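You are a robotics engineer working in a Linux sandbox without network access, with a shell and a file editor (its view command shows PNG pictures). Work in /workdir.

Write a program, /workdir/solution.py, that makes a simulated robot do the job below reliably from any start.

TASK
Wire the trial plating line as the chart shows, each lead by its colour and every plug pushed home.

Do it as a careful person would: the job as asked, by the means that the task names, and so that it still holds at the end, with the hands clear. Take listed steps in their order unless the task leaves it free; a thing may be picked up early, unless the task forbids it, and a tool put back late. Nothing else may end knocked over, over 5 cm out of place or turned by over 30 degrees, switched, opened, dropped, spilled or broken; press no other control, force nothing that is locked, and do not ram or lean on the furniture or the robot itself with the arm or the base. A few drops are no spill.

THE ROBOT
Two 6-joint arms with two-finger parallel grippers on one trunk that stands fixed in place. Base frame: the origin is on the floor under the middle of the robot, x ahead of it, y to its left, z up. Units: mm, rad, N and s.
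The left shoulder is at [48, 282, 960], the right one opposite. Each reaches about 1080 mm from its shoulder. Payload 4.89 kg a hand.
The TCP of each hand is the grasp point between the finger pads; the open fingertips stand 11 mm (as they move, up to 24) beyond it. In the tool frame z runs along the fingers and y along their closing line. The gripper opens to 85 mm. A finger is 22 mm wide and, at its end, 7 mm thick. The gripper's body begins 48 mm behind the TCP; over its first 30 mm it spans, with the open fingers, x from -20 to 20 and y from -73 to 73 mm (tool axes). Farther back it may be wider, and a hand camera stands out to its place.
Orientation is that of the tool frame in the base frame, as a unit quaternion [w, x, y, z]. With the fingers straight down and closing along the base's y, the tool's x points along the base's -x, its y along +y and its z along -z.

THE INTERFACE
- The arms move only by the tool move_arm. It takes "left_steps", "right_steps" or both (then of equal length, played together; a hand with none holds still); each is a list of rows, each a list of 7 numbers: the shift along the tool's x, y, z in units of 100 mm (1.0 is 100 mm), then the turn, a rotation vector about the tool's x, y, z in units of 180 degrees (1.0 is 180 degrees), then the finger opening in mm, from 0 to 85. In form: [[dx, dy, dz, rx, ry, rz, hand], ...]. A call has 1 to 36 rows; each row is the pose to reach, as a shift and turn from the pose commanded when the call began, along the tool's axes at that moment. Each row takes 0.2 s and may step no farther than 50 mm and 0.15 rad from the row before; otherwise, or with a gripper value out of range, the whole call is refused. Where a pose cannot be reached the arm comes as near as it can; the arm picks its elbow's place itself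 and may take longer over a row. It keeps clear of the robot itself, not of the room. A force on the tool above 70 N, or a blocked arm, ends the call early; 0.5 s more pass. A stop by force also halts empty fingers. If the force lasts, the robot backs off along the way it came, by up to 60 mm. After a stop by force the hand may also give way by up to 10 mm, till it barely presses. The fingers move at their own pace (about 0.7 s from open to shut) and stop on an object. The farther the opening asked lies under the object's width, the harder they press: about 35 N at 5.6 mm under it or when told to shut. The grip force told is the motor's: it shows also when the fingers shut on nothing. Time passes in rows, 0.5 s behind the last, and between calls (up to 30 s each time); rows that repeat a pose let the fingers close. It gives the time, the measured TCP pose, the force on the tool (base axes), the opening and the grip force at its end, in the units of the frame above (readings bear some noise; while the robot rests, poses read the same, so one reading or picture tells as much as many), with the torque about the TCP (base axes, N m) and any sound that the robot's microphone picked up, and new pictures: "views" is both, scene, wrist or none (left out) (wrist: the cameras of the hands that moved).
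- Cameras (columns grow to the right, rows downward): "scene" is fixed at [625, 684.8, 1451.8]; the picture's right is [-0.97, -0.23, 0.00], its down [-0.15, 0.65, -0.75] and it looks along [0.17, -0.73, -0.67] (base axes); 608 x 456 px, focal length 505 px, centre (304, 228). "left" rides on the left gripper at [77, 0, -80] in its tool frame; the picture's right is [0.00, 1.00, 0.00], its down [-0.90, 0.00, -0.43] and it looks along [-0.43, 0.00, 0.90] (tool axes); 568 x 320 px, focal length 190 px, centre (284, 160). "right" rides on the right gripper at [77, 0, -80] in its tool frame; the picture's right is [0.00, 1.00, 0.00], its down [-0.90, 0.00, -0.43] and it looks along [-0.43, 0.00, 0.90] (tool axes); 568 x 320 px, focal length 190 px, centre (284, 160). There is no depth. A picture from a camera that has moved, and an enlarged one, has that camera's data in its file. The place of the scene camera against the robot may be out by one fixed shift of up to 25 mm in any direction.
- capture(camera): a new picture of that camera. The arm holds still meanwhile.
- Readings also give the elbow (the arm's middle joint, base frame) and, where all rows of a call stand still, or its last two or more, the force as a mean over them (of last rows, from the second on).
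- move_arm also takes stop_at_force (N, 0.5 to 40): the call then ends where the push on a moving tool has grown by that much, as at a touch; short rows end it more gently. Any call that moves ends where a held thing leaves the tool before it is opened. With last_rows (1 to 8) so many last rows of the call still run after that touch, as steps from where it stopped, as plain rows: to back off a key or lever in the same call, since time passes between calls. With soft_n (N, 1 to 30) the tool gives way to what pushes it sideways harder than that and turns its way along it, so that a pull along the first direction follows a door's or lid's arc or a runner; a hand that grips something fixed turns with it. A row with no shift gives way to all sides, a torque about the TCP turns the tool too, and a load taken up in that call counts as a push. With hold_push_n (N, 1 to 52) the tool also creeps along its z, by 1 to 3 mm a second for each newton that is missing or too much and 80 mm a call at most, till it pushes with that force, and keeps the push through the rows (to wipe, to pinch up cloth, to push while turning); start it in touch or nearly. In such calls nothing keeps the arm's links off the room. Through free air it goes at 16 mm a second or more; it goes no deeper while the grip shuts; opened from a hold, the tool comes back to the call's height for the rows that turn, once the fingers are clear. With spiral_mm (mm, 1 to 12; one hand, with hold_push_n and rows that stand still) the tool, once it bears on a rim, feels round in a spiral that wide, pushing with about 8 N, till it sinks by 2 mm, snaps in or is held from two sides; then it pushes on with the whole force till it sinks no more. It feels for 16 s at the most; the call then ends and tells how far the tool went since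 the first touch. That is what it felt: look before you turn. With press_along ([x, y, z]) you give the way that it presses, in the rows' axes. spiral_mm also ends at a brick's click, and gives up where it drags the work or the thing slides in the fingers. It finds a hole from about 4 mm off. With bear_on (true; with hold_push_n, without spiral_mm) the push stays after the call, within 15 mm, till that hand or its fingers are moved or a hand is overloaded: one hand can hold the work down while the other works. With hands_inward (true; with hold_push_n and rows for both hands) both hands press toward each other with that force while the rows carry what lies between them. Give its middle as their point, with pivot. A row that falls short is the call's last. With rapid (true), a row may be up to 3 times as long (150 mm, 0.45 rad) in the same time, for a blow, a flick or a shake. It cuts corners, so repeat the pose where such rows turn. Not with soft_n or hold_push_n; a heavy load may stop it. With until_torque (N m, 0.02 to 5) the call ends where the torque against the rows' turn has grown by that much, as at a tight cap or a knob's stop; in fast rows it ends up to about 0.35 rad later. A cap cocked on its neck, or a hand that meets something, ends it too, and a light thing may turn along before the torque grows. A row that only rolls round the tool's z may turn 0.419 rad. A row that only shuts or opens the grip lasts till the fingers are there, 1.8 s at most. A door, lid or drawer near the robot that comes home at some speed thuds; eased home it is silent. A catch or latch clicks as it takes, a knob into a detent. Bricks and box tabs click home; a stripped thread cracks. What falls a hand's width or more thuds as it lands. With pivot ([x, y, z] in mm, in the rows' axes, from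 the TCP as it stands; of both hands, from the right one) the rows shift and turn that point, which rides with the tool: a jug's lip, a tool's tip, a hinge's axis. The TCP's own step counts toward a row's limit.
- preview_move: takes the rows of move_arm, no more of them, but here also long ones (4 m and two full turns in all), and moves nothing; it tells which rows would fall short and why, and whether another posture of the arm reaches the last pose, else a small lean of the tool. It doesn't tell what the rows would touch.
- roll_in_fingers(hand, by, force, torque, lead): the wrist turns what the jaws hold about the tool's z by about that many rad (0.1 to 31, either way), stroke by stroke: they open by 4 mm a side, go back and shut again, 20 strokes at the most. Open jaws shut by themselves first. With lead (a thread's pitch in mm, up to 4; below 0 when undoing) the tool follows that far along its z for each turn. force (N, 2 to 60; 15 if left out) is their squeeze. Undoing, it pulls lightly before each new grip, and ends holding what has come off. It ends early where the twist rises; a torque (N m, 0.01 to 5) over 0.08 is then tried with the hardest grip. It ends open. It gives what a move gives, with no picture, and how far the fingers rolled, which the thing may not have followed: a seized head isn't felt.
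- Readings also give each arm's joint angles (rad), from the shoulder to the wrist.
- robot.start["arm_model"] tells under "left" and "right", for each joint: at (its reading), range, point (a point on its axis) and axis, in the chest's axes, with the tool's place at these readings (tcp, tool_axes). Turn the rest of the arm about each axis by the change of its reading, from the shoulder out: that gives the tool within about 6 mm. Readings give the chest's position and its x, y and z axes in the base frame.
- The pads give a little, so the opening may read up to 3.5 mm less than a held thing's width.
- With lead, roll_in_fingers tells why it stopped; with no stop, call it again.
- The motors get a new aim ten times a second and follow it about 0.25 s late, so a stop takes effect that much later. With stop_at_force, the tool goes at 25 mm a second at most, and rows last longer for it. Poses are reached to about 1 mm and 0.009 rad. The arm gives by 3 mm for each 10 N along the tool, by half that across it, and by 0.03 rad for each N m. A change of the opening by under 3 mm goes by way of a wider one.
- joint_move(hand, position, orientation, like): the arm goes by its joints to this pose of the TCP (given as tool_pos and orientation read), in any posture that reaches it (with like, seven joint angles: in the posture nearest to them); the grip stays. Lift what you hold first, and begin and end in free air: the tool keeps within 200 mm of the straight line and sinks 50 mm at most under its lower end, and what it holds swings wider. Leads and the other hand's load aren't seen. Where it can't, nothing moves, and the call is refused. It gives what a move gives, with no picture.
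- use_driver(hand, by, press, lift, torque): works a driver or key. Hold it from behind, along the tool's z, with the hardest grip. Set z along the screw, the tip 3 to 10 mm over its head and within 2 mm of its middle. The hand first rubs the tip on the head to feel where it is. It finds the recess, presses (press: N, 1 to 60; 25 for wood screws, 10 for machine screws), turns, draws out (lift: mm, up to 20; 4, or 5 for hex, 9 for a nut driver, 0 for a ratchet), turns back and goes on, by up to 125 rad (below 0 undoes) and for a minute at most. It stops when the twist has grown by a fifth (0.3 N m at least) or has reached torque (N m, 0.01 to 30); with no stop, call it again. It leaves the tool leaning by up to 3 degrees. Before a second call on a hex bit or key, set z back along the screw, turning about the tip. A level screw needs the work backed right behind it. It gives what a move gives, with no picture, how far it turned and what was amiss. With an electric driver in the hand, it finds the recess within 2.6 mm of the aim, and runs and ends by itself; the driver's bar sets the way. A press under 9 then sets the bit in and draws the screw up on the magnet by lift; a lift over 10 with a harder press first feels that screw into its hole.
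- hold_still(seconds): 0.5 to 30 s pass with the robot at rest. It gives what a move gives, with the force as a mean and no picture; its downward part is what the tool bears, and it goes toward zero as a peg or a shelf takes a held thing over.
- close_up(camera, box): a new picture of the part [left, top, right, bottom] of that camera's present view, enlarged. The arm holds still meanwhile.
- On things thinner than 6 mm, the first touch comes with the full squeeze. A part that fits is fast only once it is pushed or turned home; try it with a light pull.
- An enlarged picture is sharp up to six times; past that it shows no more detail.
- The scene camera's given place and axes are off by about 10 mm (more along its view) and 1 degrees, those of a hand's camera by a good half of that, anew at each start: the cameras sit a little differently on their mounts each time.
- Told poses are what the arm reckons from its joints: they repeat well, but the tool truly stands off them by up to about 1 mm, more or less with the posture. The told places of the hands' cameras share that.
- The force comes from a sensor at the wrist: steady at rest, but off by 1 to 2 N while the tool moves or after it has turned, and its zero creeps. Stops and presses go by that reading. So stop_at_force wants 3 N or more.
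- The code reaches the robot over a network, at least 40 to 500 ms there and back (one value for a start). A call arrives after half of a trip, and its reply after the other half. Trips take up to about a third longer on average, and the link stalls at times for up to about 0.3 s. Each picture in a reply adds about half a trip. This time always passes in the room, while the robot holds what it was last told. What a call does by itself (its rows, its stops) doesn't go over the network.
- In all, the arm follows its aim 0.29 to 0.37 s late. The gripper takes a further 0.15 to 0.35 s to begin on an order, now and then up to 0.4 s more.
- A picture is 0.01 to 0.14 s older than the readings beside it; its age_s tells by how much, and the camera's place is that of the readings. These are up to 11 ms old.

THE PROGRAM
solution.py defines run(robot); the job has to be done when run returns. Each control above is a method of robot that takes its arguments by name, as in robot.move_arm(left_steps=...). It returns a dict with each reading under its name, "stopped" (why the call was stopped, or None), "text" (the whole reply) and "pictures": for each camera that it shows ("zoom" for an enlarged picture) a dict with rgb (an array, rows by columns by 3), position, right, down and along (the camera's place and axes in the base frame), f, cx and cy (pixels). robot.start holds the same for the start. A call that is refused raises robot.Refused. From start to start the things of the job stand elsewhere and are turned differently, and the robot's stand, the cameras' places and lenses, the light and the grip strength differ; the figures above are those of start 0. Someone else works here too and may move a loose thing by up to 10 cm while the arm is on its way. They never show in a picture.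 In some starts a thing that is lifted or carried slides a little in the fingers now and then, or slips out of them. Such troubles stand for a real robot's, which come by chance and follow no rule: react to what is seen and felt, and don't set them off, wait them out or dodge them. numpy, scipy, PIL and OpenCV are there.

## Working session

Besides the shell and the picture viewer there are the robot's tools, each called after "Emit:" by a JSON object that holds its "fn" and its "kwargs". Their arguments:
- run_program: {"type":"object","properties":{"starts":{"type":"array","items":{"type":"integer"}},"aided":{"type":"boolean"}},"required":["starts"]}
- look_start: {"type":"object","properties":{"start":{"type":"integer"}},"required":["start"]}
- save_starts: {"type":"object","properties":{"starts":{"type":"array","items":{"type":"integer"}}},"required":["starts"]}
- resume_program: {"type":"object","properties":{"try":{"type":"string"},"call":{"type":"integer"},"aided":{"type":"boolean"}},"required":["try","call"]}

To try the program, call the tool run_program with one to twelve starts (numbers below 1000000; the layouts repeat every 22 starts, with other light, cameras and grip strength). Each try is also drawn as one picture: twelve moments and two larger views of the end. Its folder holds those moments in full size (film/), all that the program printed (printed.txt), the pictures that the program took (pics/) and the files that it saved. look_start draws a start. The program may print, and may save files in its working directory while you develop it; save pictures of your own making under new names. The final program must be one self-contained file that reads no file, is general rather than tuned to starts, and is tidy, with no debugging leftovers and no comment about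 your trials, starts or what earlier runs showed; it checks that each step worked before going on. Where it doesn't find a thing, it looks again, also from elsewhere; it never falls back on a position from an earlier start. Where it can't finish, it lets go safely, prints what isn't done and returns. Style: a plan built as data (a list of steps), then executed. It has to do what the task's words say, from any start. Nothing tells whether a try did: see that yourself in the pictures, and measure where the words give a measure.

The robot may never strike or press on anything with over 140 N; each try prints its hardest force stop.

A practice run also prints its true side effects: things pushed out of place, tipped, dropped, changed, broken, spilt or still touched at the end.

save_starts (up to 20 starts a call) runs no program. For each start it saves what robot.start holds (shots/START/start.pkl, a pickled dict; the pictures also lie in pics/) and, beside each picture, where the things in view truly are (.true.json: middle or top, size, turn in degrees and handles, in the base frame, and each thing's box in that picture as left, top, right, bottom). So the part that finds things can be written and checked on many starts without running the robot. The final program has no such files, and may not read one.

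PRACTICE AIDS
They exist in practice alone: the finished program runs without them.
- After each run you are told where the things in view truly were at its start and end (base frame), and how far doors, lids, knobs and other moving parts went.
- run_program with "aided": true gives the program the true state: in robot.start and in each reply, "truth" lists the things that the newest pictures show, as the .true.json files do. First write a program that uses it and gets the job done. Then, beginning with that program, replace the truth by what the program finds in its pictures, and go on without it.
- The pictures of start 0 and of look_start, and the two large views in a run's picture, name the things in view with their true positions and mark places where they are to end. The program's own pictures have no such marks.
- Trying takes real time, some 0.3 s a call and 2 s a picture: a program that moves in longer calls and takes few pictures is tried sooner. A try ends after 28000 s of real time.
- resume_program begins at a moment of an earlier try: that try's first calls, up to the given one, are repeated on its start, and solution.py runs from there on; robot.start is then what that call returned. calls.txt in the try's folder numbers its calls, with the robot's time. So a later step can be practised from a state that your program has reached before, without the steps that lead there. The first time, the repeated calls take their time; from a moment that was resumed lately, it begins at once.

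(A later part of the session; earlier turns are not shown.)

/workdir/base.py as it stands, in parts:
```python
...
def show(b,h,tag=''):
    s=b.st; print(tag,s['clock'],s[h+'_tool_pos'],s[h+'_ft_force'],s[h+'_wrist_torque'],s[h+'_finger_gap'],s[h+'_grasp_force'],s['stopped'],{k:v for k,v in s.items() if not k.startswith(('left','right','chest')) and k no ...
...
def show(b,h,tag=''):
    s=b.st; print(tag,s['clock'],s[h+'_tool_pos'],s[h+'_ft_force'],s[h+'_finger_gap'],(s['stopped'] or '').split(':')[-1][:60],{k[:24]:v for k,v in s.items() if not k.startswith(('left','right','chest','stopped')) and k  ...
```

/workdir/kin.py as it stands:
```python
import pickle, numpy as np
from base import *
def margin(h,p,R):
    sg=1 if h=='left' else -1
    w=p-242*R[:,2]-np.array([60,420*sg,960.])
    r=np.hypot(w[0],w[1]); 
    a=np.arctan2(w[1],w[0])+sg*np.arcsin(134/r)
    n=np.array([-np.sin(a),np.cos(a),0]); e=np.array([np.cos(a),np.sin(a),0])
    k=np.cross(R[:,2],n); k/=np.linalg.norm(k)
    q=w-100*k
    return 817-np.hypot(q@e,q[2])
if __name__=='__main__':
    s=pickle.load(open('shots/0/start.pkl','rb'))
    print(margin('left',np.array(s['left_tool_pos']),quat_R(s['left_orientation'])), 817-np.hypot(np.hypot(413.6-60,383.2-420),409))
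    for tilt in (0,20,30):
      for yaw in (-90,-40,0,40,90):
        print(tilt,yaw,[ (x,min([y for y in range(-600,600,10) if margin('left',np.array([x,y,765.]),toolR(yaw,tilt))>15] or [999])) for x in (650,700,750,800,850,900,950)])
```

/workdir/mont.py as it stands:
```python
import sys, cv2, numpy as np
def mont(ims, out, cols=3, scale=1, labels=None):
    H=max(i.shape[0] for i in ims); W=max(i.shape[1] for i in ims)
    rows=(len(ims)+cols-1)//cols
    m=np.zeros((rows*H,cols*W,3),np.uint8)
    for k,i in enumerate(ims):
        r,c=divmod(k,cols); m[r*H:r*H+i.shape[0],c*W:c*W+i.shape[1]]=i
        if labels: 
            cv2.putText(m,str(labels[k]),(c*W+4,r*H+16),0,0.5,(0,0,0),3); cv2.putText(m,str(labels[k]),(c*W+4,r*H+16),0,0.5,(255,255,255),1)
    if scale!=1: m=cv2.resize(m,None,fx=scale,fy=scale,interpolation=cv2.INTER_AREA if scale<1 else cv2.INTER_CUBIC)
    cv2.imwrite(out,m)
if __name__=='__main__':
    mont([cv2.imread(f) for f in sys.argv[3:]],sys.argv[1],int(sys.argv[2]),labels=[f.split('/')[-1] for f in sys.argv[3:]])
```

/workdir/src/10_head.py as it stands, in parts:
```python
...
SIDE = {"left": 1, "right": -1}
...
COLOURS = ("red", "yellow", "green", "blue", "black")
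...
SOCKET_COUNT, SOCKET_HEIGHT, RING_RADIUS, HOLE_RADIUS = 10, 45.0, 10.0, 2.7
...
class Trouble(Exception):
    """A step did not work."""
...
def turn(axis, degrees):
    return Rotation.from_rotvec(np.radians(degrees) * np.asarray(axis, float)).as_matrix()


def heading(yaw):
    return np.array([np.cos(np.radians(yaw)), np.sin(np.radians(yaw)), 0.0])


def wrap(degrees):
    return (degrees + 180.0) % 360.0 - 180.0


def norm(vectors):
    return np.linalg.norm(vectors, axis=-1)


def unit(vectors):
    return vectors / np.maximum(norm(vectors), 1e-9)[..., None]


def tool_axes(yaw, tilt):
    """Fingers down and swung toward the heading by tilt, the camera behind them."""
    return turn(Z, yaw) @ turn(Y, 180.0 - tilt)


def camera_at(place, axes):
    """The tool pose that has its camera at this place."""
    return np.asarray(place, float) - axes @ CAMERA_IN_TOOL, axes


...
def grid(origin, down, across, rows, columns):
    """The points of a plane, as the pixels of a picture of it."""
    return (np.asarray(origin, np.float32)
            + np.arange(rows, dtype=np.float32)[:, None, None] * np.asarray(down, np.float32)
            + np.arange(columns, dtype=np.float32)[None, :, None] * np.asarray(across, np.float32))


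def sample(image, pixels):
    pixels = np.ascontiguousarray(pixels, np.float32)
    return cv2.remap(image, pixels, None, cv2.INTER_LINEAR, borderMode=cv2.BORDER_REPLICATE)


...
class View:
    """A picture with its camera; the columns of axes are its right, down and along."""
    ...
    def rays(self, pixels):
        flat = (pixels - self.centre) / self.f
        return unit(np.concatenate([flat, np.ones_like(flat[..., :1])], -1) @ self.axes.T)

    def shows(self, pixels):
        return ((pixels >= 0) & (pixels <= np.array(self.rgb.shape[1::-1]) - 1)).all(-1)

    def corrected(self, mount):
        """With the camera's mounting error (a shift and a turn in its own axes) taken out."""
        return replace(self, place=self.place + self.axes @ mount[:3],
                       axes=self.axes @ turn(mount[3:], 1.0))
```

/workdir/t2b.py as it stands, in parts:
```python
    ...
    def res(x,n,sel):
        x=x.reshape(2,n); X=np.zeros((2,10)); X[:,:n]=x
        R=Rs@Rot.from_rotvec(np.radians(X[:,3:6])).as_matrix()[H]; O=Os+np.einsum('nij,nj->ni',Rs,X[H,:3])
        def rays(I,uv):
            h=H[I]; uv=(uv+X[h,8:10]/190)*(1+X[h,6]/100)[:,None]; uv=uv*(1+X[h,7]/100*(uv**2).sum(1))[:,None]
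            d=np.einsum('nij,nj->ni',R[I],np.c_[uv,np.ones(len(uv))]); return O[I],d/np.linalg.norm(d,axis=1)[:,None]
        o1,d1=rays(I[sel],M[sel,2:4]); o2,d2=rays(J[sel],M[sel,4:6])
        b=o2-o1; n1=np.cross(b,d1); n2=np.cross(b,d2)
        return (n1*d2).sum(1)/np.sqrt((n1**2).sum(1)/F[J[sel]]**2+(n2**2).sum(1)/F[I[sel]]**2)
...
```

Emit:
{"fn": "run_program", "kwargs": {"starts": [1,2,7,12,14,19], "aided": true}}

```text
start 1: the program ran to its end; ended at 101 s after 86 calls; force stops 0; side effects: none; picture: runs/007_start1/film.png
truly, at the start (base frame, mm): red lead middle [674.0, -127.0, 743.0]; red plug middle [800.0, -67.0, 746.0], turned -90.0 degrees; red plug middle [800.0, -187.0, 746.0], turned -90.0 degrees; yellow lead middle [614.0, 38.0, 741.0]; yellow plug middle [714.0, 135.0, 747.0], turned -71.0 degrees; yellow plug middle [751.0, 22.0, 746.0], turned -72.0 degrees; blue lead middle [729.0, -436.0, 743.0]; blue plug middle [838.0, -350.0, 746.0], turned -77.0 degrees; blue plug middle [864.0, -467.0, 746.0], turned -77.0 degrees; green lead middle [671.0, 256.0, 743.0]; green plug middle [757.0, 365.0, 746.0], turned -64.0 degrees; green plug middle [810.0, 257.0, 746.0], turned -64.0 degrees; black lead middle [705.0, 93.0, 743.0]; black plug middle [820.0, 170.0, 746.0], turned -82.0 degrees; black plug middle [837.0, 51.0, 746.0], turned -82.0 degrees
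truly, at the end (base frame, mm): red lead middle [674.0, -127.0, 743.0]; red plug middle [800.0, -67.0, 746.0], turned -90.0 degrees; red plug middle [800.0, -187.0, 746.0], turned -90.0 degrees; yellow lead middle [614.0, 38.0, 741.0]; yellow plug middle [714.0, 135.0, 747.0], turned -71.0 degrees; yellow plug middle [751.0, 22.0, 746.0], turned -72.0 degrees; blue lead middle [729.0, -436.0, 743.0]; blue plug middle [838.0, -350.0, 746.0], turned -77.0 degrees; blue plug middle [864.0, -467.0, 746.0], turned -77.0 degrees; green lead middle [671.0, 256.0, 743.0]; green plug middle [757.0, 365.0, 746.0], turned -64.0 degrees; green plug middle [810.0, 257.0, 746.0], turned -64.0 degrees; black lead middle [705.0, 93.0, 743.0]; black plug middle [820.0, 170.0, 746.0], turned -82.0 degrees; black plug middle [837.0, 51.0, 746.0], turned -82.0 degrees
[0.18320678 0.6        0.63777427]
[0.38320678 0.1        0.03777427]
[-1.31679322  7.3        -1.06222573]
[ 0.08320678 -0.7        -0.46222573]

start 2: the program ran to its end; ended at 68 s after 86 calls; force stops 0; side effects: none; picture: runs/007_start2/film.png
truly, at the start (base frame, mm): red lead middle [733.0, -178.0, 743.0]; red plug middle [877.0, -144.0, 746.0], turned -111.0 degrees; red plug middle [834.0, -255.0, 746.0], turned -111.0 degrees; yellow lead middle [676.0, -65.0, 743.0]; yellow plug middle [800.0, -2.0, 746.0], turned -89.0 degrees; yellow plug middle [802.0, -122.0, 746.0], turned -89.0 degrees; blue lead middle [662.0, -411.0, 743.0]; blue plug middle [763.0, -315.0, 746.0], turned -72.0 degrees; blue plug middle [800.0, -429.0, 746.0], turned -72.0 degrees; green lead middle [654.0, 326.0, 743.0]; green plug middle [790.0, 358.0, 746.0], turned -102.0 degrees; green plug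 middle [764.0, 241.0, 746.0], turned -102.0 degrees; black lead middle [717.0, 92.0, 743.0]; black plug middle [816.0, 189.0, 746.0], turned -71.0 degrees; black plug middle [855.0, 75.0, 746.0], turned -71.0 degrees
truly, at the end (base frame, mm): red lead middle [733.0, -178.0, 743.0]; red plug middle [877.0, -144.0, 746.0], turned -111.0 degrees; red plug middle [834.0, -255.0, 746.0], turned -111.0 degrees; yellow lead middle [676.0, -65.0, 743.0]; yellow plug middle [800.0, -2.0, 746.0], turned -89.0 degrees; yellow plug middle [802.0, -122.0, 746.0], turned -89.0 degrees; blue lead middle [662.0, -411.0, 743.0]; blue plug middle [763.0, -315.0, 746.0], turned -72.0 degrees; blue plug middle [800.0, -429.0, 746.0], turned -72.0 degrees; green lead middle [654.0, 326.0, 743.0]; green plug middle [790.0, 358.0, 746.0], turned -102.0 degrees; green plug middle [764.0, 241.0, 746.0], turned -102.0 degrees; black lead middle [717.0, 92.0, 743.0]; black plug middle [816.0, 189.0, 746.0], turned -71.0 degrees; black plug middle [855.0, 75.0, 746.0], turned -71.0 degrees
[-0.01679322  0.3        -0.86222573]
[0.08320678 0.2        0.63777427]
[-1.61679322  7.6        -0.76222573]
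[ 0.58320678 -0.4         0.13777427]

start 7: the program ran to its end; ended at 87 s after 86 calls; force stops 0; side effects: none; picture: runs/007_start7/film.png
truly, at the start (base frame, mm): red lead middle [645.0, -244.0, 744.0]; red plug middle [702.0, -129.0, 746.0], turned -58.0 degrees; red plug middle [792.0, -212.0, 747.0], turned -55.0 degrees; yellow lead middle [711.0, -89.0, 743.0]; yellow plug middle [831.0, -17.0, 746.0], turned -85.0 degrees; yellow plug middle [842.0, -136.0, 746.0], turned -85.0 degrees; blue lead middle [656.0, -269.0, 743.0]; blue plug middle [794.0, -268.0, 747.0], turned -117.0 degrees; blue plug middle [745.0, -376.0, 746.0], turned -115.0 degrees; green lead middle [670.0, 178.0, 743.0]; green plug middle [808.0, 195.0, 746.0], turned -109.0 degrees; green plug middle [769.0, 81.0, 747.0], turned -109.0 degrees; black lead middle [730.0, 45.0, 743.0]; black plug middle [830.0, 142.0, 746.0], turned -71.0 degrees; black plug middle [868.0, 28.0, 746.0], turned -71.0 degrees
truly, at the end (base frame, mm): red lead middle [645.0, -244.0, 744.0]; red plug middle [702.0, -129.0, 746.0], turned -58.0 degrees; red plug middle [792.0, -212.0, 747.0], turned -55.0 degrees; yellow lead middle [711.0, -89.0, 743.0]; yellow plug middle [831.0, -17.0, 746.0], turned -85.0 degrees; yellow plug middle [842.0, -136.0, 746.0], turned -85.0 degrees; blue lead middle [656.0, -269.0, 743.0]; blue plug middle [794.0, -268.0, 747.0], turned -117.0 degrees; blue plug middle [745.0, -376.0, 746.0], turned -115.0 degrees; green lead middle [670.0, 178.0, 743.0]; green plug middle [808.0, 195.0, 746.0], turned -109.0 degrees; green plug middle [769.0, 81.0, 747.0], turned -109.0 degrees; black lead middle [730.0, 45.0, 743.0]; black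 plug middle [830.0, 142.0, 746.0], turned -71.0 degrees; black plug middle [868.0, 28.0, 746.0], turned -71.0 degrees
[0.98320678 0.         0.03777427]
[ 0.28320678 -0.2        -0.16222573]
[-2.51679322 -0.4        -2.36222573]
[ 0.88320678 -1.3         0.73777427]

start 12: the program ran to its end; ended at 81 s after 86 calls; force stops 0; side effects: none; picture: runs/007_start12/film.png
truly, at the start (base frame, mm): red lead middle [678.0, -93.0, 744.0]; red plug middle [815.0, -27.0, 746.0], turned -84.0 degrees; red plug middle [791.0, -148.0, 746.0], turned -85.0 degrees; yellow lead middle [665.0, -86.0, 743.0]; yellow plug middle [746.0, 27.0, 746.0], turned -61.0 degrees; yellow plug middle [804.0, -77.0, 746.0], turned -61.0 degrees; blue lead middle [716.0, -262.0, 743.0]; blue plug middle [844.0, -206.0, 746.0], turned -92.0 degrees; blue plug middle [840.0, -326.0, 746.0], turned -92.0 degrees; green lead middle [630.0, 161.0, 742.0]; green plug middle [729.0, 259.0, 747.0], turned -71.0 degrees; green plug middle [768.0, 146.0, 746.0], turned -71.0 degrees; black lead middle [723.0, 234.0, 743.0]; black plug middle [855.0, 280.0, 746.0], turned -96.0 degrees; black plug middle [841.0, 160.0, 746.0], turned -96.0 degrees
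truly, at the end (base frame, mm): red lead middle [678.0, -93.0, 744.0]; red plug middle [815.0, -27.0, 746.0], turned -84.0 degrees; red plug middle [791.0, -148.0, 746.0], turned -85.0 degrees; yellow lead middle [665.0, -86.0, 743.0]; yellow plug middle [746.0, 27.0, 746.0], turned -61.0 degrees; yellow plug middle [804.0, -77.0, 746.0], turned -61.0 degrees; blue lead middle [716.0, -262.0, 743.0]; blue plug middle [844.0, -206.0, 746.0], turned -92.0 degrees; blue plug middle [840.0, -326.0, 746.0], turned -92.0 degrees; green lead middle [630.0, 161.0, 742.0]; green plug middle [729.0, 259.0, 747.0], turned -71.0 degrees; green plug middle [768.0, 146.0, 746.0], turned -71.0 degrees; black lead middle [723.0, 234.0, 743.0]; black plug middle [855.0, 280.0, 746.0], turned -96.0 degrees; black plug middle [841.0, 160.0, 746.0], turned -96.0 degrees
[0.58320678 0.1        0.53777427]
[-0.31679322  0.1         0.93777427]
[-2.81679322  0.7        -2.36222573]
[ 0.48320678 -0.7        -0.26222573]

start 14: the program ran to its end; ended at 71 s after 86 calls; force stops 0; side effects: none; picture: runs/007_start14/film.png
truly, at the start (base frame, mm): red lead middle [604.0, -205.0, 742.0]; red plug middle [719.0, -128.0, 746.0], turned -82.0 degrees; red plug middle [737.0, -246.0, 746.0], turned -86.0 degrees; yellow lead middle [777.0, 57.0, 743.0]; yellow plug middle [916.0, 59.0, 746.0], turned -115.0 degrees; yellow plug middle [865.0, -51.0, 746.0], turned -114.0 degrees; blue lead middle [643.0, -239.0, 743.0]; blue plug middle [776.0, -198.0, 746.0], turned -98.0 degrees; blue plug middle [758.0, -316.0, 746.0], turned -99.0 degrees; green lead middle [766.0, 410.0, 743.0]; green plug middle [905.0, 401.0, 746.0], turned -119.0 degrees; green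 plug middle [846.0, 296.0, 746.0], turned -119.0 degrees; black lead middle [699.0, 123.0, 744.0]; black plug middle [816.0, 202.0, 746.0], turned -81.0 degrees; black plug middle [830.0, 84.0, 747.0], turned -80.0 degrees
truly, at the end (base frame, mm): red lead middle [604.0, -205.0, 742.0]; red plug middle [719.0, -128.0, 746.0], turned -82.0 degrees; red plug middle [737.0, -246.0, 746.0], turned -86.0 degrees; yellow lead middle [777.0, 57.0, 743.0]; yellow plug middle [916.0, 59.0, 746.0], turned -115.0 degrees; yellow plug middle [865.0, -51.0, 746.0], turned -114.0 degrees; blue lead middle [643.0, -239.0, 743.0]; blue plug middle [776.0, -198.0, 746.0], turned -98.0 degrees; blue plug middle [758.0, -316.0, 746.0], turned -99.0 degrees; green lead middle [766.0, 410.0, 743.0]; green plug middle [905.0, 401.0, 746.0], turned -119.0 degrees; green plug middle [846.0, 296.0, 746.0], turned -119.0 degrees; black lead middle [699.0, 123.0, 744.0]; black plug middle [816.0, 202.0, 746.0], turned -81.0 degrees; black plug middle [830.0, 84.0, 747.0], turned -80.0 degrees
[ 0.78320678 -0.1        -0.26222573]
[0.28320678 0.         0.93777427]
[-2.71679322 -0.5        -1.46222573]
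[-0.81679322 -0.7        -0.16222573]

start 19: the program ran to its end; ended at 67 s after 86 calls; force stops 0; side effects: none; picture: runs/007_start19/film.png
truly, at the start (base frame, mm): red lead middle [685.0, -117.0, 743.0]; red plug middle [795.0, -32.0, 746.0], turned -78.0 degrees; red plug middle [820.0, -149.0, 746.0], turned -78.0 degrees; yellow lead middle [719.0, 104.0, 744.0]; yellow plug middle [867.0, 129.0, 746.0], turned -104.0 degrees; yellow plug middle [813.0, 19.0, 746.0], turned -99.0 degrees; blue lead middle [692.0, -441.0, 743.0]; blue plug middle [781.0, -335.0, 746.0], turned -65.0 degrees; blue plug middle [831.0, -444.0, 746.0], turned -65.0 degrees; green lead middle [669.0, 195.0, 744.0]; green plug middle [799.0, 245.0, 746.0], turned -95.0 degrees; green plug middle [789.0, 126.0, 746.0], turned -94.0 degrees; black lead middle [712.0, 127.0, 743.0]; black plug middle [842.0, 174.0, 746.0], turned -95.0 degrees; black plug middle [832.0, 54.0, 746.0], turned -100.0 degrees
truly, at the end (base frame, mm): red lead middle [685.0, -117.0, 743.0]; red plug middle [795.0, -32.0, 746.0], turned -78.0 degrees; red plug middle [820.0, -149.0, 746.0], turned -78.0 degrees; yellow lead middle [719.0, 104.0, 744.0]; yellow plug middle [867.0, 129.0, 746.0], turned -104.0 degrees; yellow plug middle [813.0, 19.0, 746.0], turned -99.0 degrees; blue lead middle [692.0, -441.0, 743.0]; blue plug middle [781.0, -335.0, 746.0], turned -65.0 degrees; blue plug middle [831.0, -444.0, 746.0], turned -65.0 degrees; green lead middle [669.0, 195.0, 744.0]; green plug middle [799.0, 245.0, 746.0], turned -95.0 degrees; green plug middle [789.0, 126.0, 746.0], turned -94.0 degrees; black lead middle [712.0, 127.0, 743.0]; black plug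 middle [842.0, 174.0, 746.0], turned -95.0 degrees; black plug middle [832.0, 54.0, 746.0], turned -100.0 degrees
[ 0.58320678 -0.5        -0.76222573]
[-0.11679322 -1.         -1.26222573]
[-0.71679322  8.1         0.23777427]
[-0.01679322  0.3         1.23777427]
```

```bash
cd /workdir; cat > dev.py <<'EOF'
import glob, pickle, sys, time
exec(''.join(open(f).read() for f in sorted(glob.glob('/workdir/src/*.py'))))
from mont import mont
np.set_printoptions(suppress=True,precision=2,linewidth=200)
def load(run):
    out=[]
    with open(f'/workdir/runs/{run}/log.pkl','rb') as F:
        while True:
            try: t,v,p=pickle.load(F)
            except Exception: return out
            if isinstance(v,dict) and 'rgb' in v: v=View(**v)
            out.append((t,v,p))
def runs(n): return sorted((f.split('/')[-1] for f in glob.glob(f'/workdir/runs/{n}_*')),key=lambda s:int(s.split('start')[1].split('_')[0]))
def bgr(a): return np.ascontiguousarray(np.clip(a,0,255).astype(np.uint8)[...,::-1])
EOF
cat > t4.py <<'EOF'
from dev import *
import kin
print(kin.margin('left',*camera_at([730,105,1190],tool_axes(0,-8))))
ims=[]
for r in runs('007'):
    L=load(r)
    ims.append(bgr([v for t,v,p in L if t=='chart'][1].rgb))
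L=load('007_start19')
ims+=[bgr(v.rgb) for t,v,p in L if t=='survey'][4:6]+[bgr(v.rgb) for t,v,p in L if t[:3] in('top','hov')][:4]
mont(ims,'v/a.png',3)
EOF
python3 t4.py
```

```text
-4.172590872888122
```

View /workdir/v/a.png

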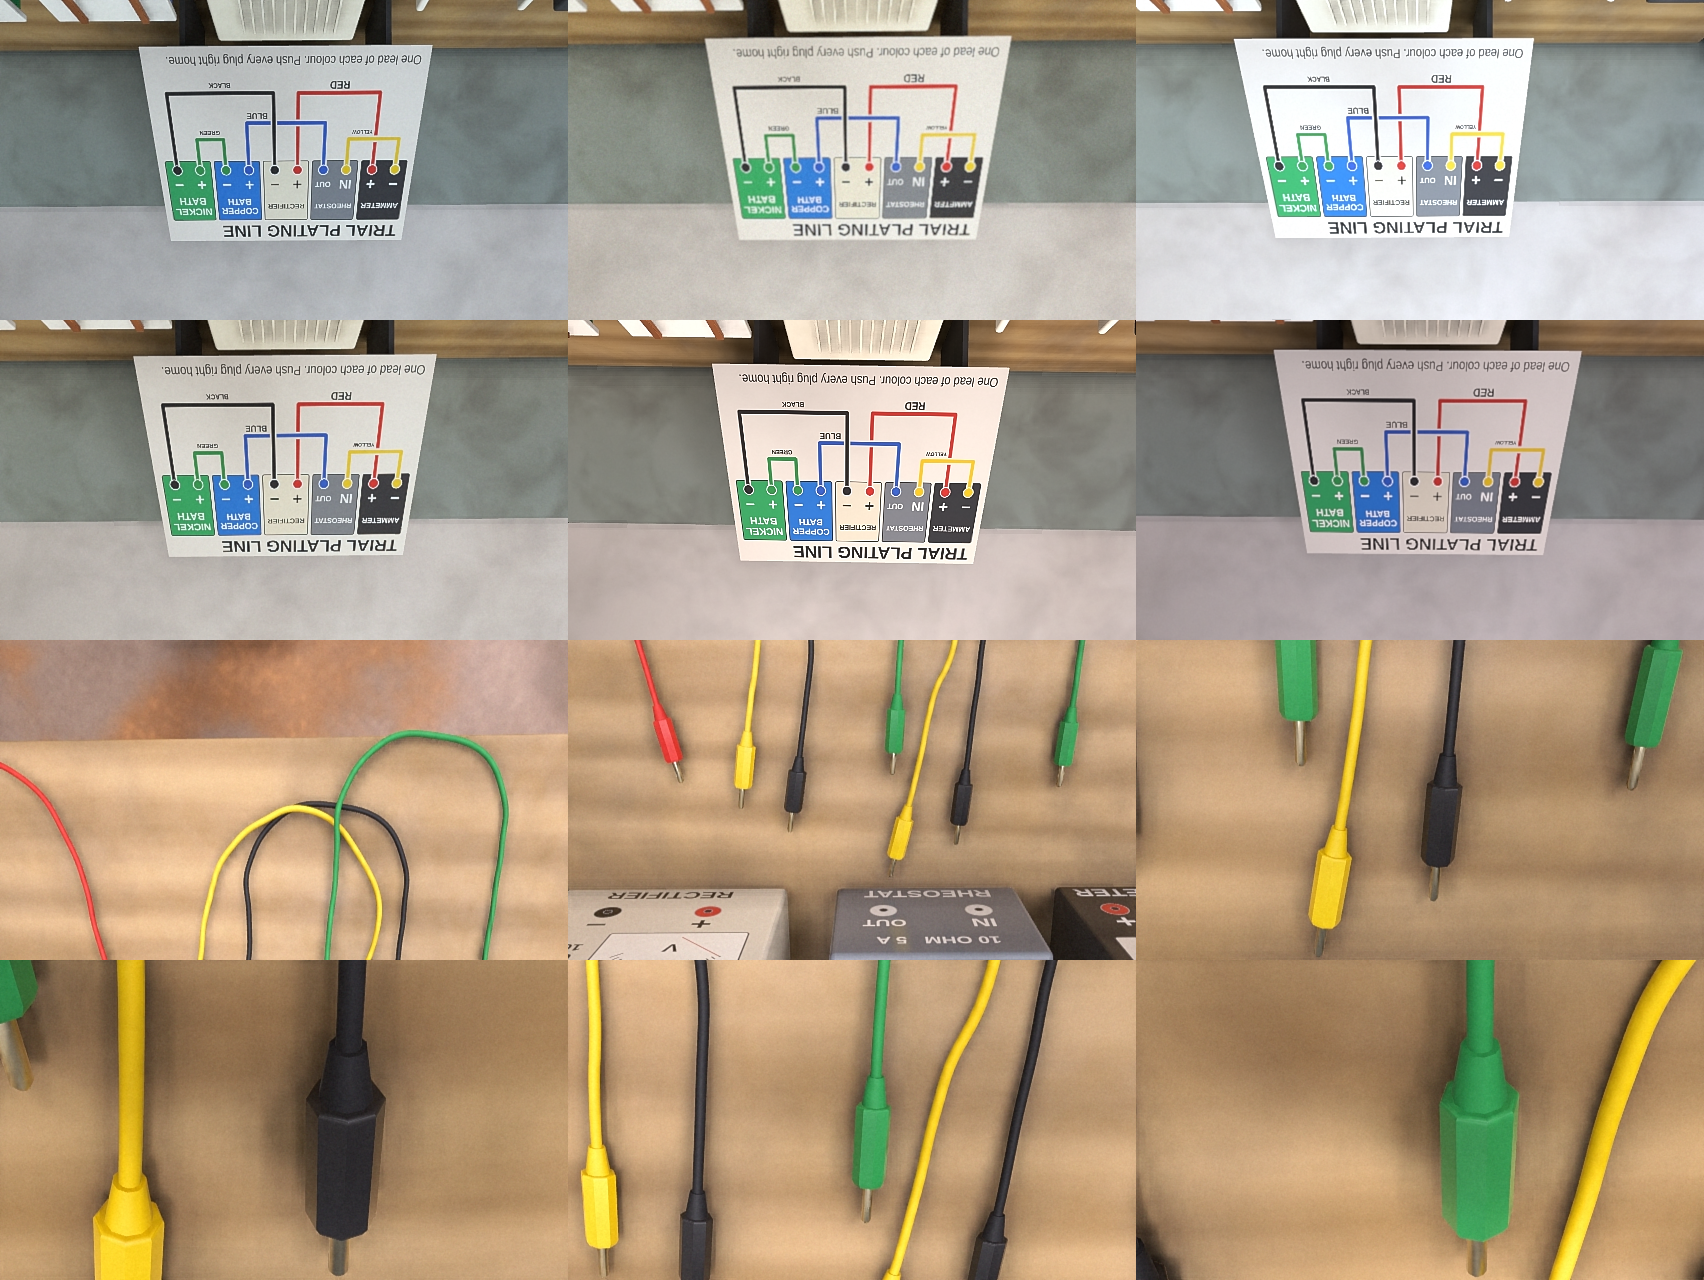

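```bash
cd /workdir; cat > src/30_bench.py <<'EOF'
# ------------------------------------------------------------ cameras, sockets and the chart

def matched_features(shots):
    """Rows of (view, view, its ray, its ray) for features that two standpoints both show."""
    sift = cv2.SIFT_create(700, contrastThreshold=0.03, enable_precise_upscale=True)
    found = []
    for stand, view in shots:
        keys, marks = sift.detectAndCompute(cv2.cvtColor(view.rgb, cv2.COLOR_RGB2GRAY), None)
        fine = [k for k, key in enumerate(keys) if key.size < 12]
        flat = (np.array([keys[k].pt for k in fine]).reshape(-1, 2) - view.centre) / view.f
        found.append((stand, np.c_[flat, np.ones(len(flat))], unit(marks[fine]) if fine else []))
    matches = [np.zeros((0, 8))]
    for i, j in itertools.combinations(range(len(found)), 2):
        (stand_i, rays_i, marks_i), (stand_j, rays_j, marks_j) = found[i], found[j]
        if stand_i == stand_j or min(len(marks_i), len(marks_j)) < 2:
            continue
        apart = 1.0 - np.einsum("ik,jk->ij", marks_i, marks_j)
        best, second = np.partition(apart, 1, axis=1)[:, :2].T
        sure = best < 0.55 * second
        matches.append(np.c_[np.tile([i, j], (sure.sum(), 1)), rays_i[sure],
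                             rays_j[apart[sure].argmin(1)]])
    return np.concatenate(matches)


def calibrate(shots):
    """The hand cameras' mounting errors, and the places of the features that gave them."""
    matches = matched_features(shots)
    views = [view for _, view in shots]
    places, axes, focal = (np.array([getattr(view, name) for view in views])
                           for name in ("place", "axes", "f"))
    hands = np.array([list(SIDE).index(view.hand) for view in views])

    def sight_lines(mounts, rows):
        mounts = mounts.reshape(2, 6)[hands]
        true_places = places + np.einsum("nij,nj->ni", axes, mounts[:, :3])
        true_axes = axes @ turn(mounts[:, 3:], 1.0)
        for index, ray in ((rows[:, 0], rows[:, 2:5]), (rows[:, 1], rows[:, 5:])):
            index = index.astype(int)
            yield (true_places[index], unit(np.einsum("nij,nj->ni", true_axes[index], ray)),
                   focal[index])

    def misses(mounts, rows):
        (a, ray_a, f_a), (b, ray_b, f_b) = sight_lines(mounts, rows)
        normal_a, normal_b = np.cross(b - a, ray_a), np.cross(b - a, ray_b)
        return (normal_a * ray_b).sum(1) / np.hypot(norm(normal_a) / f_b, norm(normal_b) / f_a)

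    mounts = np.zeros(12)
    for limit in (12.0, 2.0):
        good = matches[abs(misses(mounts, matches)) < limit]
        if len(good) < 300:
            raise Trouble("too little is seen to calibrate the cameras")
        mounts = least_squares(misses, mounts, args=(good,), loss="cauchy", f_scale=limit / 6).x
    (a, ray_a, _), (b, ray_b, _) = sight_lines(mounts, good)
    normal = np.cross(ray_a, ray_b)
    depth = (np.cross(b - a, ray_b) * normal).sum(1) / (norm(normal) ** 2 + 1e-12)
    points = (a + depth[:, None] * ray_a)[(norm(normal) > 0.2) & (depth > 150) & (depth < 900)]
    return dict(zip(SIDE, mounts.reshape(2, 6))), points


def upright_plane(points):
    """The heading of the upright plane that holds the most points, and those points."""
    best = (0.0, points[:0])
    for yaw in np.arange(-30.0, 30.1, 0.25):
        depth = points @ heading(yaw)
        ranked = np.sort(depth)
        start = ranked[np.argmax(np.searchsorted(ranked, ranked + 4.0) - np.arange(len(ranked)))]
        inside = points[(depth >= start) & (depth <= start + 4.0)]
        if len(inside) > len(best[1]):
            best = (yaw, inside)
    return best


def roundness(image, radius):
    """For each pixel, the share of the pattern within the radius that is rings about it."""
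    distance = norm(np.moveaxis(np.mgrid[-radius:radius + 1, -radius:radius + 1], 0, -1))

    def energy(kernel):
        return (cv2.filter2D(image, -1, kernel.astype(np.float32)) ** 2).sum(-1) / kernel.sum()

    disc = distance < radius + 0.5
    level = energy(disc)
    rings = sum(energy(np.round(distance) == r) for r in range(radius + 1))
    whole = cv2.filter2D((image ** 2).sum(-1), -1, disc.astype(np.float32))
    return ((rings - level) / (whole - level + 30.0 * disc.sum())).astype(np.float32)


def peaks(score, radius, least):
    """The local maxima as (row, column), to a fraction of a pixel, the highest first."""
    top = (score == cv2.dilate(score, np.ones((2 * radius + 1,) * 2))) & (score > least)
    found = []
    for row, column in sorted(np.argwhere(top[1:-1, 1:-1]) + 1, key=lambda at: -score[tuple(at)]):
        lines = np.array([score[row - 1:row + 2, column], score[row, column - 1:column + 2]])
        found.append([row, column] + lines @ [-0.5, 0, 0.5] / (lines @ [-1, 2, -1] + 1e-9))
    return found


def crossing(lines):
    """The point nearest to lines given as (point, direction)."""
    across = [np.eye(3) - np.outer(ray, ray) for _, ray in lines]
    return np.linalg.lstsq(sum(across), sum(m @ p for m, (p, _) in zip(across, lines)),
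                           rcond=None)[0]


def find_sockets(views, points):
    """The sockets from left to right, as rings on the plane of the instruments' fronts."""
    yaw, front = upright_plane(points)
    left, scale = heading(yaw + 90.0), 0.8
    corner = front.mean(0) + 750.0 * left + 80.0 * Z
    plane = grid(corner, -scale * Z, -scale * left, int(160 / scale), int(1500 / scale))
    groups = []
    for view in views:
        pixels = view.pixels(plane)
        seen = view.shows(pixels) & (norm(plane - view.place) < 1.8 * view.f)
        columns = np.flatnonzero(seen.any(0))
        if len(columns) < 40:
            continue
        part = np.s_[:, columns[0]:columns[-1]]
        score = roundness(sample(view.rgb, pixels[part]).astype(np.float32) - 128.0,
                          round((RING_RADIUS + 2.0) / scale))
        for row, column in peaks(score * seen[part], 12, 0.5):
            spot = corner - scale * (row * Z + (column + columns[0]) * left)
            group = next((g for g in groups if norm(g[0][0] - spot) < 8.0), None)
            if group is None:
                groups.append(group := [])
            group.append((spot, unit(spot - view.place)))
    groups = [group for group in groups if len(group) >= 3]
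    height = np.median([spot[2] for group in groups for spot, _ in group] or [0.0])
    sockets = [crossing(group) for group in groups if abs(group[0][0][2] - height) < 7.0]
    if len(sockets) != SOCKET_COUNT:
        raise Trouble(f"{len(sockets)} sockets are seen, not {SOCKET_COUNT}")
    return np.array(sorted(sockets, key=lambda socket: -socket @ left))


def ink_colour(rgb):
    """The name of a printed colour, given relative to the paper's."""
    hue, saturation, value = cv2.cvtColor(np.float32([[rgb]]), cv2.COLOR_RGB2HSV)[0, 0]
    if saturation * value < 0.15:
        return "black" if value < 0.6 else None
    hues = {"red": 0.0, "yellow": 52.0, "green": 135.0, "blue": 222.0}
    return min(hues, key=lambda colour: abs(wrap(hues[colour] - hue)))


def read_chart(view):
    """The colour of the wire that leaves each of the chart's terminals, from left to right.

    The chart's terminals stand in the order of the sockets. Just under them, a level line
    crosses all the wires, which show as evenly spaced narrow strokes on the paper.
    """
    middle = view.rays(np.array(view.rgb.shape[1::-1]) / 2.0)
    down = np.cross(Y, unit(middle * [1, 0, 1]))
    plane = grid(view.place + view.f * middle - 160 * down + 284 * Y, down, -Y / 2, 320, 1136)
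    image = cv2.blur(sample(view.rgb, view.pixels(plane)).astype(np.float32), (3, 3)) + 1.0
    ink = image / cv2.morphologyEx(image, cv2.MORPH_CLOSE, np.ones((1, 31)))
    readings = []
    for line in ink:
        darkest = line.min(1)
        edges = np.flatnonzero(np.diff(np.r_[0, darkest < 0.65, 0])).reshape(-1, 2)
        strokes = [a + darkest[a:b].argmin() for a, b in edges]
        for first in range(len(strokes) - SOCKET_COUNT + 1):
            row = strokes[first:first + SOCKET_COUNT]
            if np.diff(row).max() < 1.6 * np.diff(row).min():
                colours = tuple(ink_colour(line[at]) for at in row)
                if all(colours.count(colour) == 2 for colour in COLOURS):
                    readings.append(colours)
    best = max(readings, key=readings.count, default=None)
    if readings.count(best) < 4:
        raise Trouble("the chart can't be read")
    return best


EOF
cat > t5.py <<'EOF'
from dev import *
out={}
for r in runs('007'):
    L=load(r); t0=time.time()
    shots=[((t,v.hand),v) for t,v,p in L if t.startswith('cal')]
    m,pts=calibrate(shots); t1=time.time()
    S=find_sockets([v.corrected(m[v.hand]) for _,v in shots],pts)
    k=np.polyfit(S[:,1],S[:,0],1); yaw=-np.degrees(np.arctan(k[0]))
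    print(r,m['left'],m['right'],len(pts),round(t1-t0,1),round(time.time()-t1,1),S.mean(0),round(yaw,2))
    print(((S-S.mean(0))@turn(Z,yaw)).T.round(1))
    v=[v for t,v,p in L if t=='chart'][1].corrected(m['right']); v=replace(v,axes=turn(Z,-yaw)@v.axes)
    print(*read_chart(v))
    out[r]=(m,S,yaw)
pickle.dump(out,open('cal007.pkl','wb'))
EOF
python3 t5.py
```

```text
007_start1 [0.34 0.26 2.01 0.42 0.41 0.3 ] [-0.03  0.19 -4.52  0.28 -0.52  0.3 ] 2119 4.3 15.8 [905.52 -41.05 783.77] -0.01
[[  -0.7    0.1    0.    -0.1    0.3    1.1   -0.3    0.     0.2   -0.7]
 [ 374.5  318.5  224.   157.8   34.9  -34.4 -152.7 -219.  -318.7 -384.7]
 [   1.4    0.5    0.6    0.7   -0.4   -1.6   -0.4   -0.6   -0.5    0.3]]
yellow red yellow blue red black blue green green black
007_start2 [-0.51  0.45 -3.63  0.07 -0.   -0.7 ] [-2.91 -2.44 11.58  0.59 -0.61  0.13] 2469 7.7 15.5 [905.45 -39.84 784.6 ] -0.03
[[  -0.1    0.3    0.1   -0.1   -0.2   -0.     0.    -0.2   -0.1    0.4]
 [ 372.9  317.   222.5  156.3   34.4  -35.2 -151.8 -217.5 -316.2 -382.4]
 [   0.1   -0.3   -0.3   -0.2    0.1    0.3    0.3    0.3    0.2   -0.5]]
yellow red yellow blue red black blue green green black
007_start7 [1.6  3.77 4.03 0.18 0.16 0.48] [-1.38  2.64  2.55  0.49  0.25 -0.13] 2518 4.1 12.0 [904.4  -89.57 784.23] -0.09
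[[   0.2    0.2    0.1    0.2   -0.3   -0.4   -0.3   -0.3   -0.2    0.9]
 [ 373.3  317.3  223.3  157.3   35.2  -34.8 -151.8 -217.9 -317.2 -384.6]
 [   0.9    0.9    0.8    0.5   -0.1   -0.2   -0.3   -0.5   -0.4   -1.7]]
yellow red yellow blue red black blue green green black
007_start12 [ 5.56 -1.27 -2.28 -0.38  0.33 -0.33] [-0.05 -1.21  2.66 -0.35 -0.33 -0.1 ] 2719 4.3 11.0 [904.31 -40.34 784.73] -0.02
[[  -0.1    0.5    0.1   -0.1   -0.3   -0.4   -0.2    0.     0.6   -0.1]
 [ 373.4  317.6  223.3  157.3   35.3  -34.7 -151.8 -218.1 -318.1 -384.1]
 [   0.5   -0.3    0.     0.1   -0.4   -0.3   -0.    -0.1   -0.3    0.8]]
yellow red yellow blue red black blue green green blackTraceback (most recent call last):
  File "/workdir/t5.py", line 7, in <module>
    S=find_sockets([v.corrected(m[v.hand]) for _,v in shots],pts)
  File "<string>", line 340, in find_sockets
dev.Trouble: 8 sockets are seen, not 10
```

```bash
cd /workdir; python3 - <<'EOF'
import re
s=open('src/30_bench.py').read()
a=s.index('def roundness'); b=s.index('def peaks')
s=s[:a]+'''def roundness(rgb, radius):
    """For each pixel, the share of the pattern within the radius that is rings about it."""
    image = rgb[..., 0].astype(np.float32) - 128.0
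    distance = norm(np.moveaxis(np.mgrid[-radius:radius + 1, -radius:radius + 1], 0, -1))

    def total(values, kernel):
        return cv2.filter2D(values, -1, kernel.astype(np.float32))

    def energy(kernel):
        return total(image, kernel) ** 2 / float(kernel.sum())

    disc = distance < radius + 0.5
    level = energy(disc)
    rings = sum(energy(np.round(distance) == r) for r in range(radius + 1))
    return (rings - level) / (total(image ** 2, disc) - level + 20.0 * float(disc.sum()))


'''+s[b:]
s=s.replace('''        score = roundness(sample(view.rgb, pixels[part]).astype(np.float32) - 128.0,
                          round((RING_RADIUS + 2.0) / scale))
''','''        score = roundness(sample(view.rgb, pixels[part]), round((RING_RADIUS + 2.0) / scale))
''').replace("    groups = [group for group in groups if len(group) >= 3]","    print([(g[0][0][1:].round().tolist(),len(g)) for g in sorted(groups,key=lambda g:-g[0][0][1])])#DEV\n    groups = [group for group in groups if len(group) >= 3]").replace("score * seen[part], 12, 0.5","score * seen[part], 12, 0.45")
open('src/30_bench.py','w').write(s)
EOF
export OPENBLAS_NUM_THREADS=1; python3 t5.py 2>&1 | grep -v '^ \[\|^\[\[' | cut -c1-420
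```

```text
[([334.0, 805.0], 6), ([334.0, 785.0], 10), ([306.0, 849.0], 10), ([301.0, 813.0], 1), ([278.0, 785.0], 13), ([278.0, 806.0], 15), ([266.0, 757.0], 6), ([184.0, 807.0], 5), ([184.0, 785.0], 14), ([183.0, 830.0], 7), ([154.0, 756.0], 4), ([147.0, 831.0], 3), ([127.0, 805.0], 14), ([117.0, 785.0], 12), ([116.0, 830.0], 4), ([80.0, 787.0], 1), ([77.0, 772.0], 4), ([-4.0, 805.0], 14), ([-4.0, 785.0], 14), ([-14.0, 840.0]
Traceback (most recent call last):
  File "/workdir/t5.py", line 7, in <module>
    S=find_sockets([v.corrected(m[v.hand]) for _,v in shots],pts)
  File "<string>", line 343, in find_sockets
dev.Trouble: 9 sockets are seen, not 10
```

```bash
cd /workdir; export OPENBLAS_NUM_THREADS=1; cat > t6.py <<'EOF'
from dev import *
ims=[]
for r in runs('007'):
    L=load(r); t0=time.time()
    shots=[((t,v.hand),v) for t,v,p in L if t.startswith('cal')]
    m,pts=calibrate(shots)
    yaw, front = upright_plane(pts)
    left, scale = heading(yaw + 90.0), 0.6
    corner = front.mean(0) + 500.0 * left + 10.0 * Z
    plane = grid(corner, -scale * Z, -scale * left, int(70 / scale), int(1000 / scale))
    print(r,yaw,front.mean(0),len(front))
    for (t,h),v in shots:
        if t in('cal 6','cal 7') and v.f>300:
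            v=v.corrected(m[h]); px=v.pixels(plane); im=cv2.GaussianBlur(sample(v.rgb,px),(0,0),.8); sc=roundness(im,20)*v.shows(px)
            print('  ',[(int(corner[1]-c*scale),int(corner[2]-r_*scale),int(100*sc[round(r_),round(c)])) for r_,c in peaks(sc,12,.55)])
            if t=='cal 6' and h=='right': ims.append(bgr(im*v.shows(px)[...,None])[:,800:])
mont(ims,'v/a.png',2)
EOF
python3 t6.py
```

```text
007_start1 0.0 [905.03  80.3  788.08] 1040
   [(277, 785, 95), (182, 785, 95), (116, 785, 95), (333, 785, 82)]
   [(-76, 783, 97), (-359, 783, 96), (-193, 783, 95), (-259, 783, 86)]
   [(-74, 785, 97), (182, 785, 96), (116, 785, 95), (-190, 784, 94), (-5, 785, 91), (-352, 785, 88), (-255, 785, 65)]
   [(-75, 783, 97), (-193, 783, 97), (116, 783, 93), (181, 783, 93), (-5, 783, 92), (274, 783, 92)]
007_start2 0.0 [905.88 -35.98 785.36] 1167
   [(116, 784, 96), (182, 784, 94), (277, 784, 94), (333, 784, 74)]
   [(-74, 784, 97), (-356, 784, 95), (-191, 784, 94), (-257, 784, 77)]
   [(-76, 784, 95), (116, 784, 95), (182, 784, 95), (-194, 784, 92), (-6, 784, 90), (-360, 784, 87), (-260, 784, 64)]
   [(-74, 784, 97), (-191, 784, 95), (116, 784, 93), (182, 784, 91), (-4, 784, 91), (275, 784, 88), (263, 756, 58)]
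007_start7 0.0 [904.56  32.41 790.77] 1175
   [(227, 785, 97), (133, 785, 94), (67, 785, 94), (283, 785, 78), (180, 775, 58)]
   [(-124, 783, 97), (-241, 783, 97), (-53, 783, 92), (-308, 783, 83)]
   [(-124, 784, 97), (67, 785, 96), (133, 785, 95), (-242, 783, 91), (-54, 784, 89), (227, 785, 67)]
   [(-124, 783, 98), (68, 783, 95), (134, 784, 95), (-53, 783, 93), (227, 784, 92), (215, 756, 55)]
007_start12 0.0 [903.95  75.03 784.72] 1362
   [(117, 784, 85), (183, 785, 84), (277, 785, 75), (332, 785, 74)]
   [(-74, 784, 93), (-191, 784, 80), (-257, 785, 76), (-357, 785, 74)]
   [(-74, 784, 92), (-4, 784, 88), (-191, 784, 86), (117, 785, 85), (-355, 784, 84), (183, 785, 81)]
   [(-74, 784, 94), (117, 783, 94), (182, 783, 90), (275, 783, 89), (-4, 784, 89), (-191, 784, 81), (263, 755, 55)]
007_start14 0.0 [905.73 124.49 786.35] 1149
   [(116, 785, 97), (182, 785, 95), (276, 786, 88), (332, 786, 77)]
   [(-73, 785, 97), (-189, 785, 90), (-356, 786, 80), (-255, 786, 77)]
   [(-75, 785, 97), (-192, 785, 92), (116, 786, 92), (-5, 785, 91), (182, 786, 86), (-356, 784, 86), (-257, 784, 56)]
   [(-72, 784, 97), (115, 783, 95), (-190, 785, 95), (267, 782, 92), (-3, 784, 92), (178, 783, 91)]
007_start19 0.0 [904.6   32.34 789.11] 1295
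   [(117, 785, 97), (183, 785, 97), (277, 785, 96), (333, 785, 85)]
   [(-75, 783, 97), (-193, 783, 97), (-358, 783, 95), (-259, 783, 82)]
   [(-73, 785, 96), (183, 785, 96), (117, 785, 96), (-190, 785, 94), (-4, 785, 92), (-354, 785, 89), (-256, 785, 57)]
   [(-76, 783, 97), (-193, 782, 96), (116, 783, 94), (182, 784, 92), (276, 784, 90), (-5, 783, 89), (265, 756, 57)]
```

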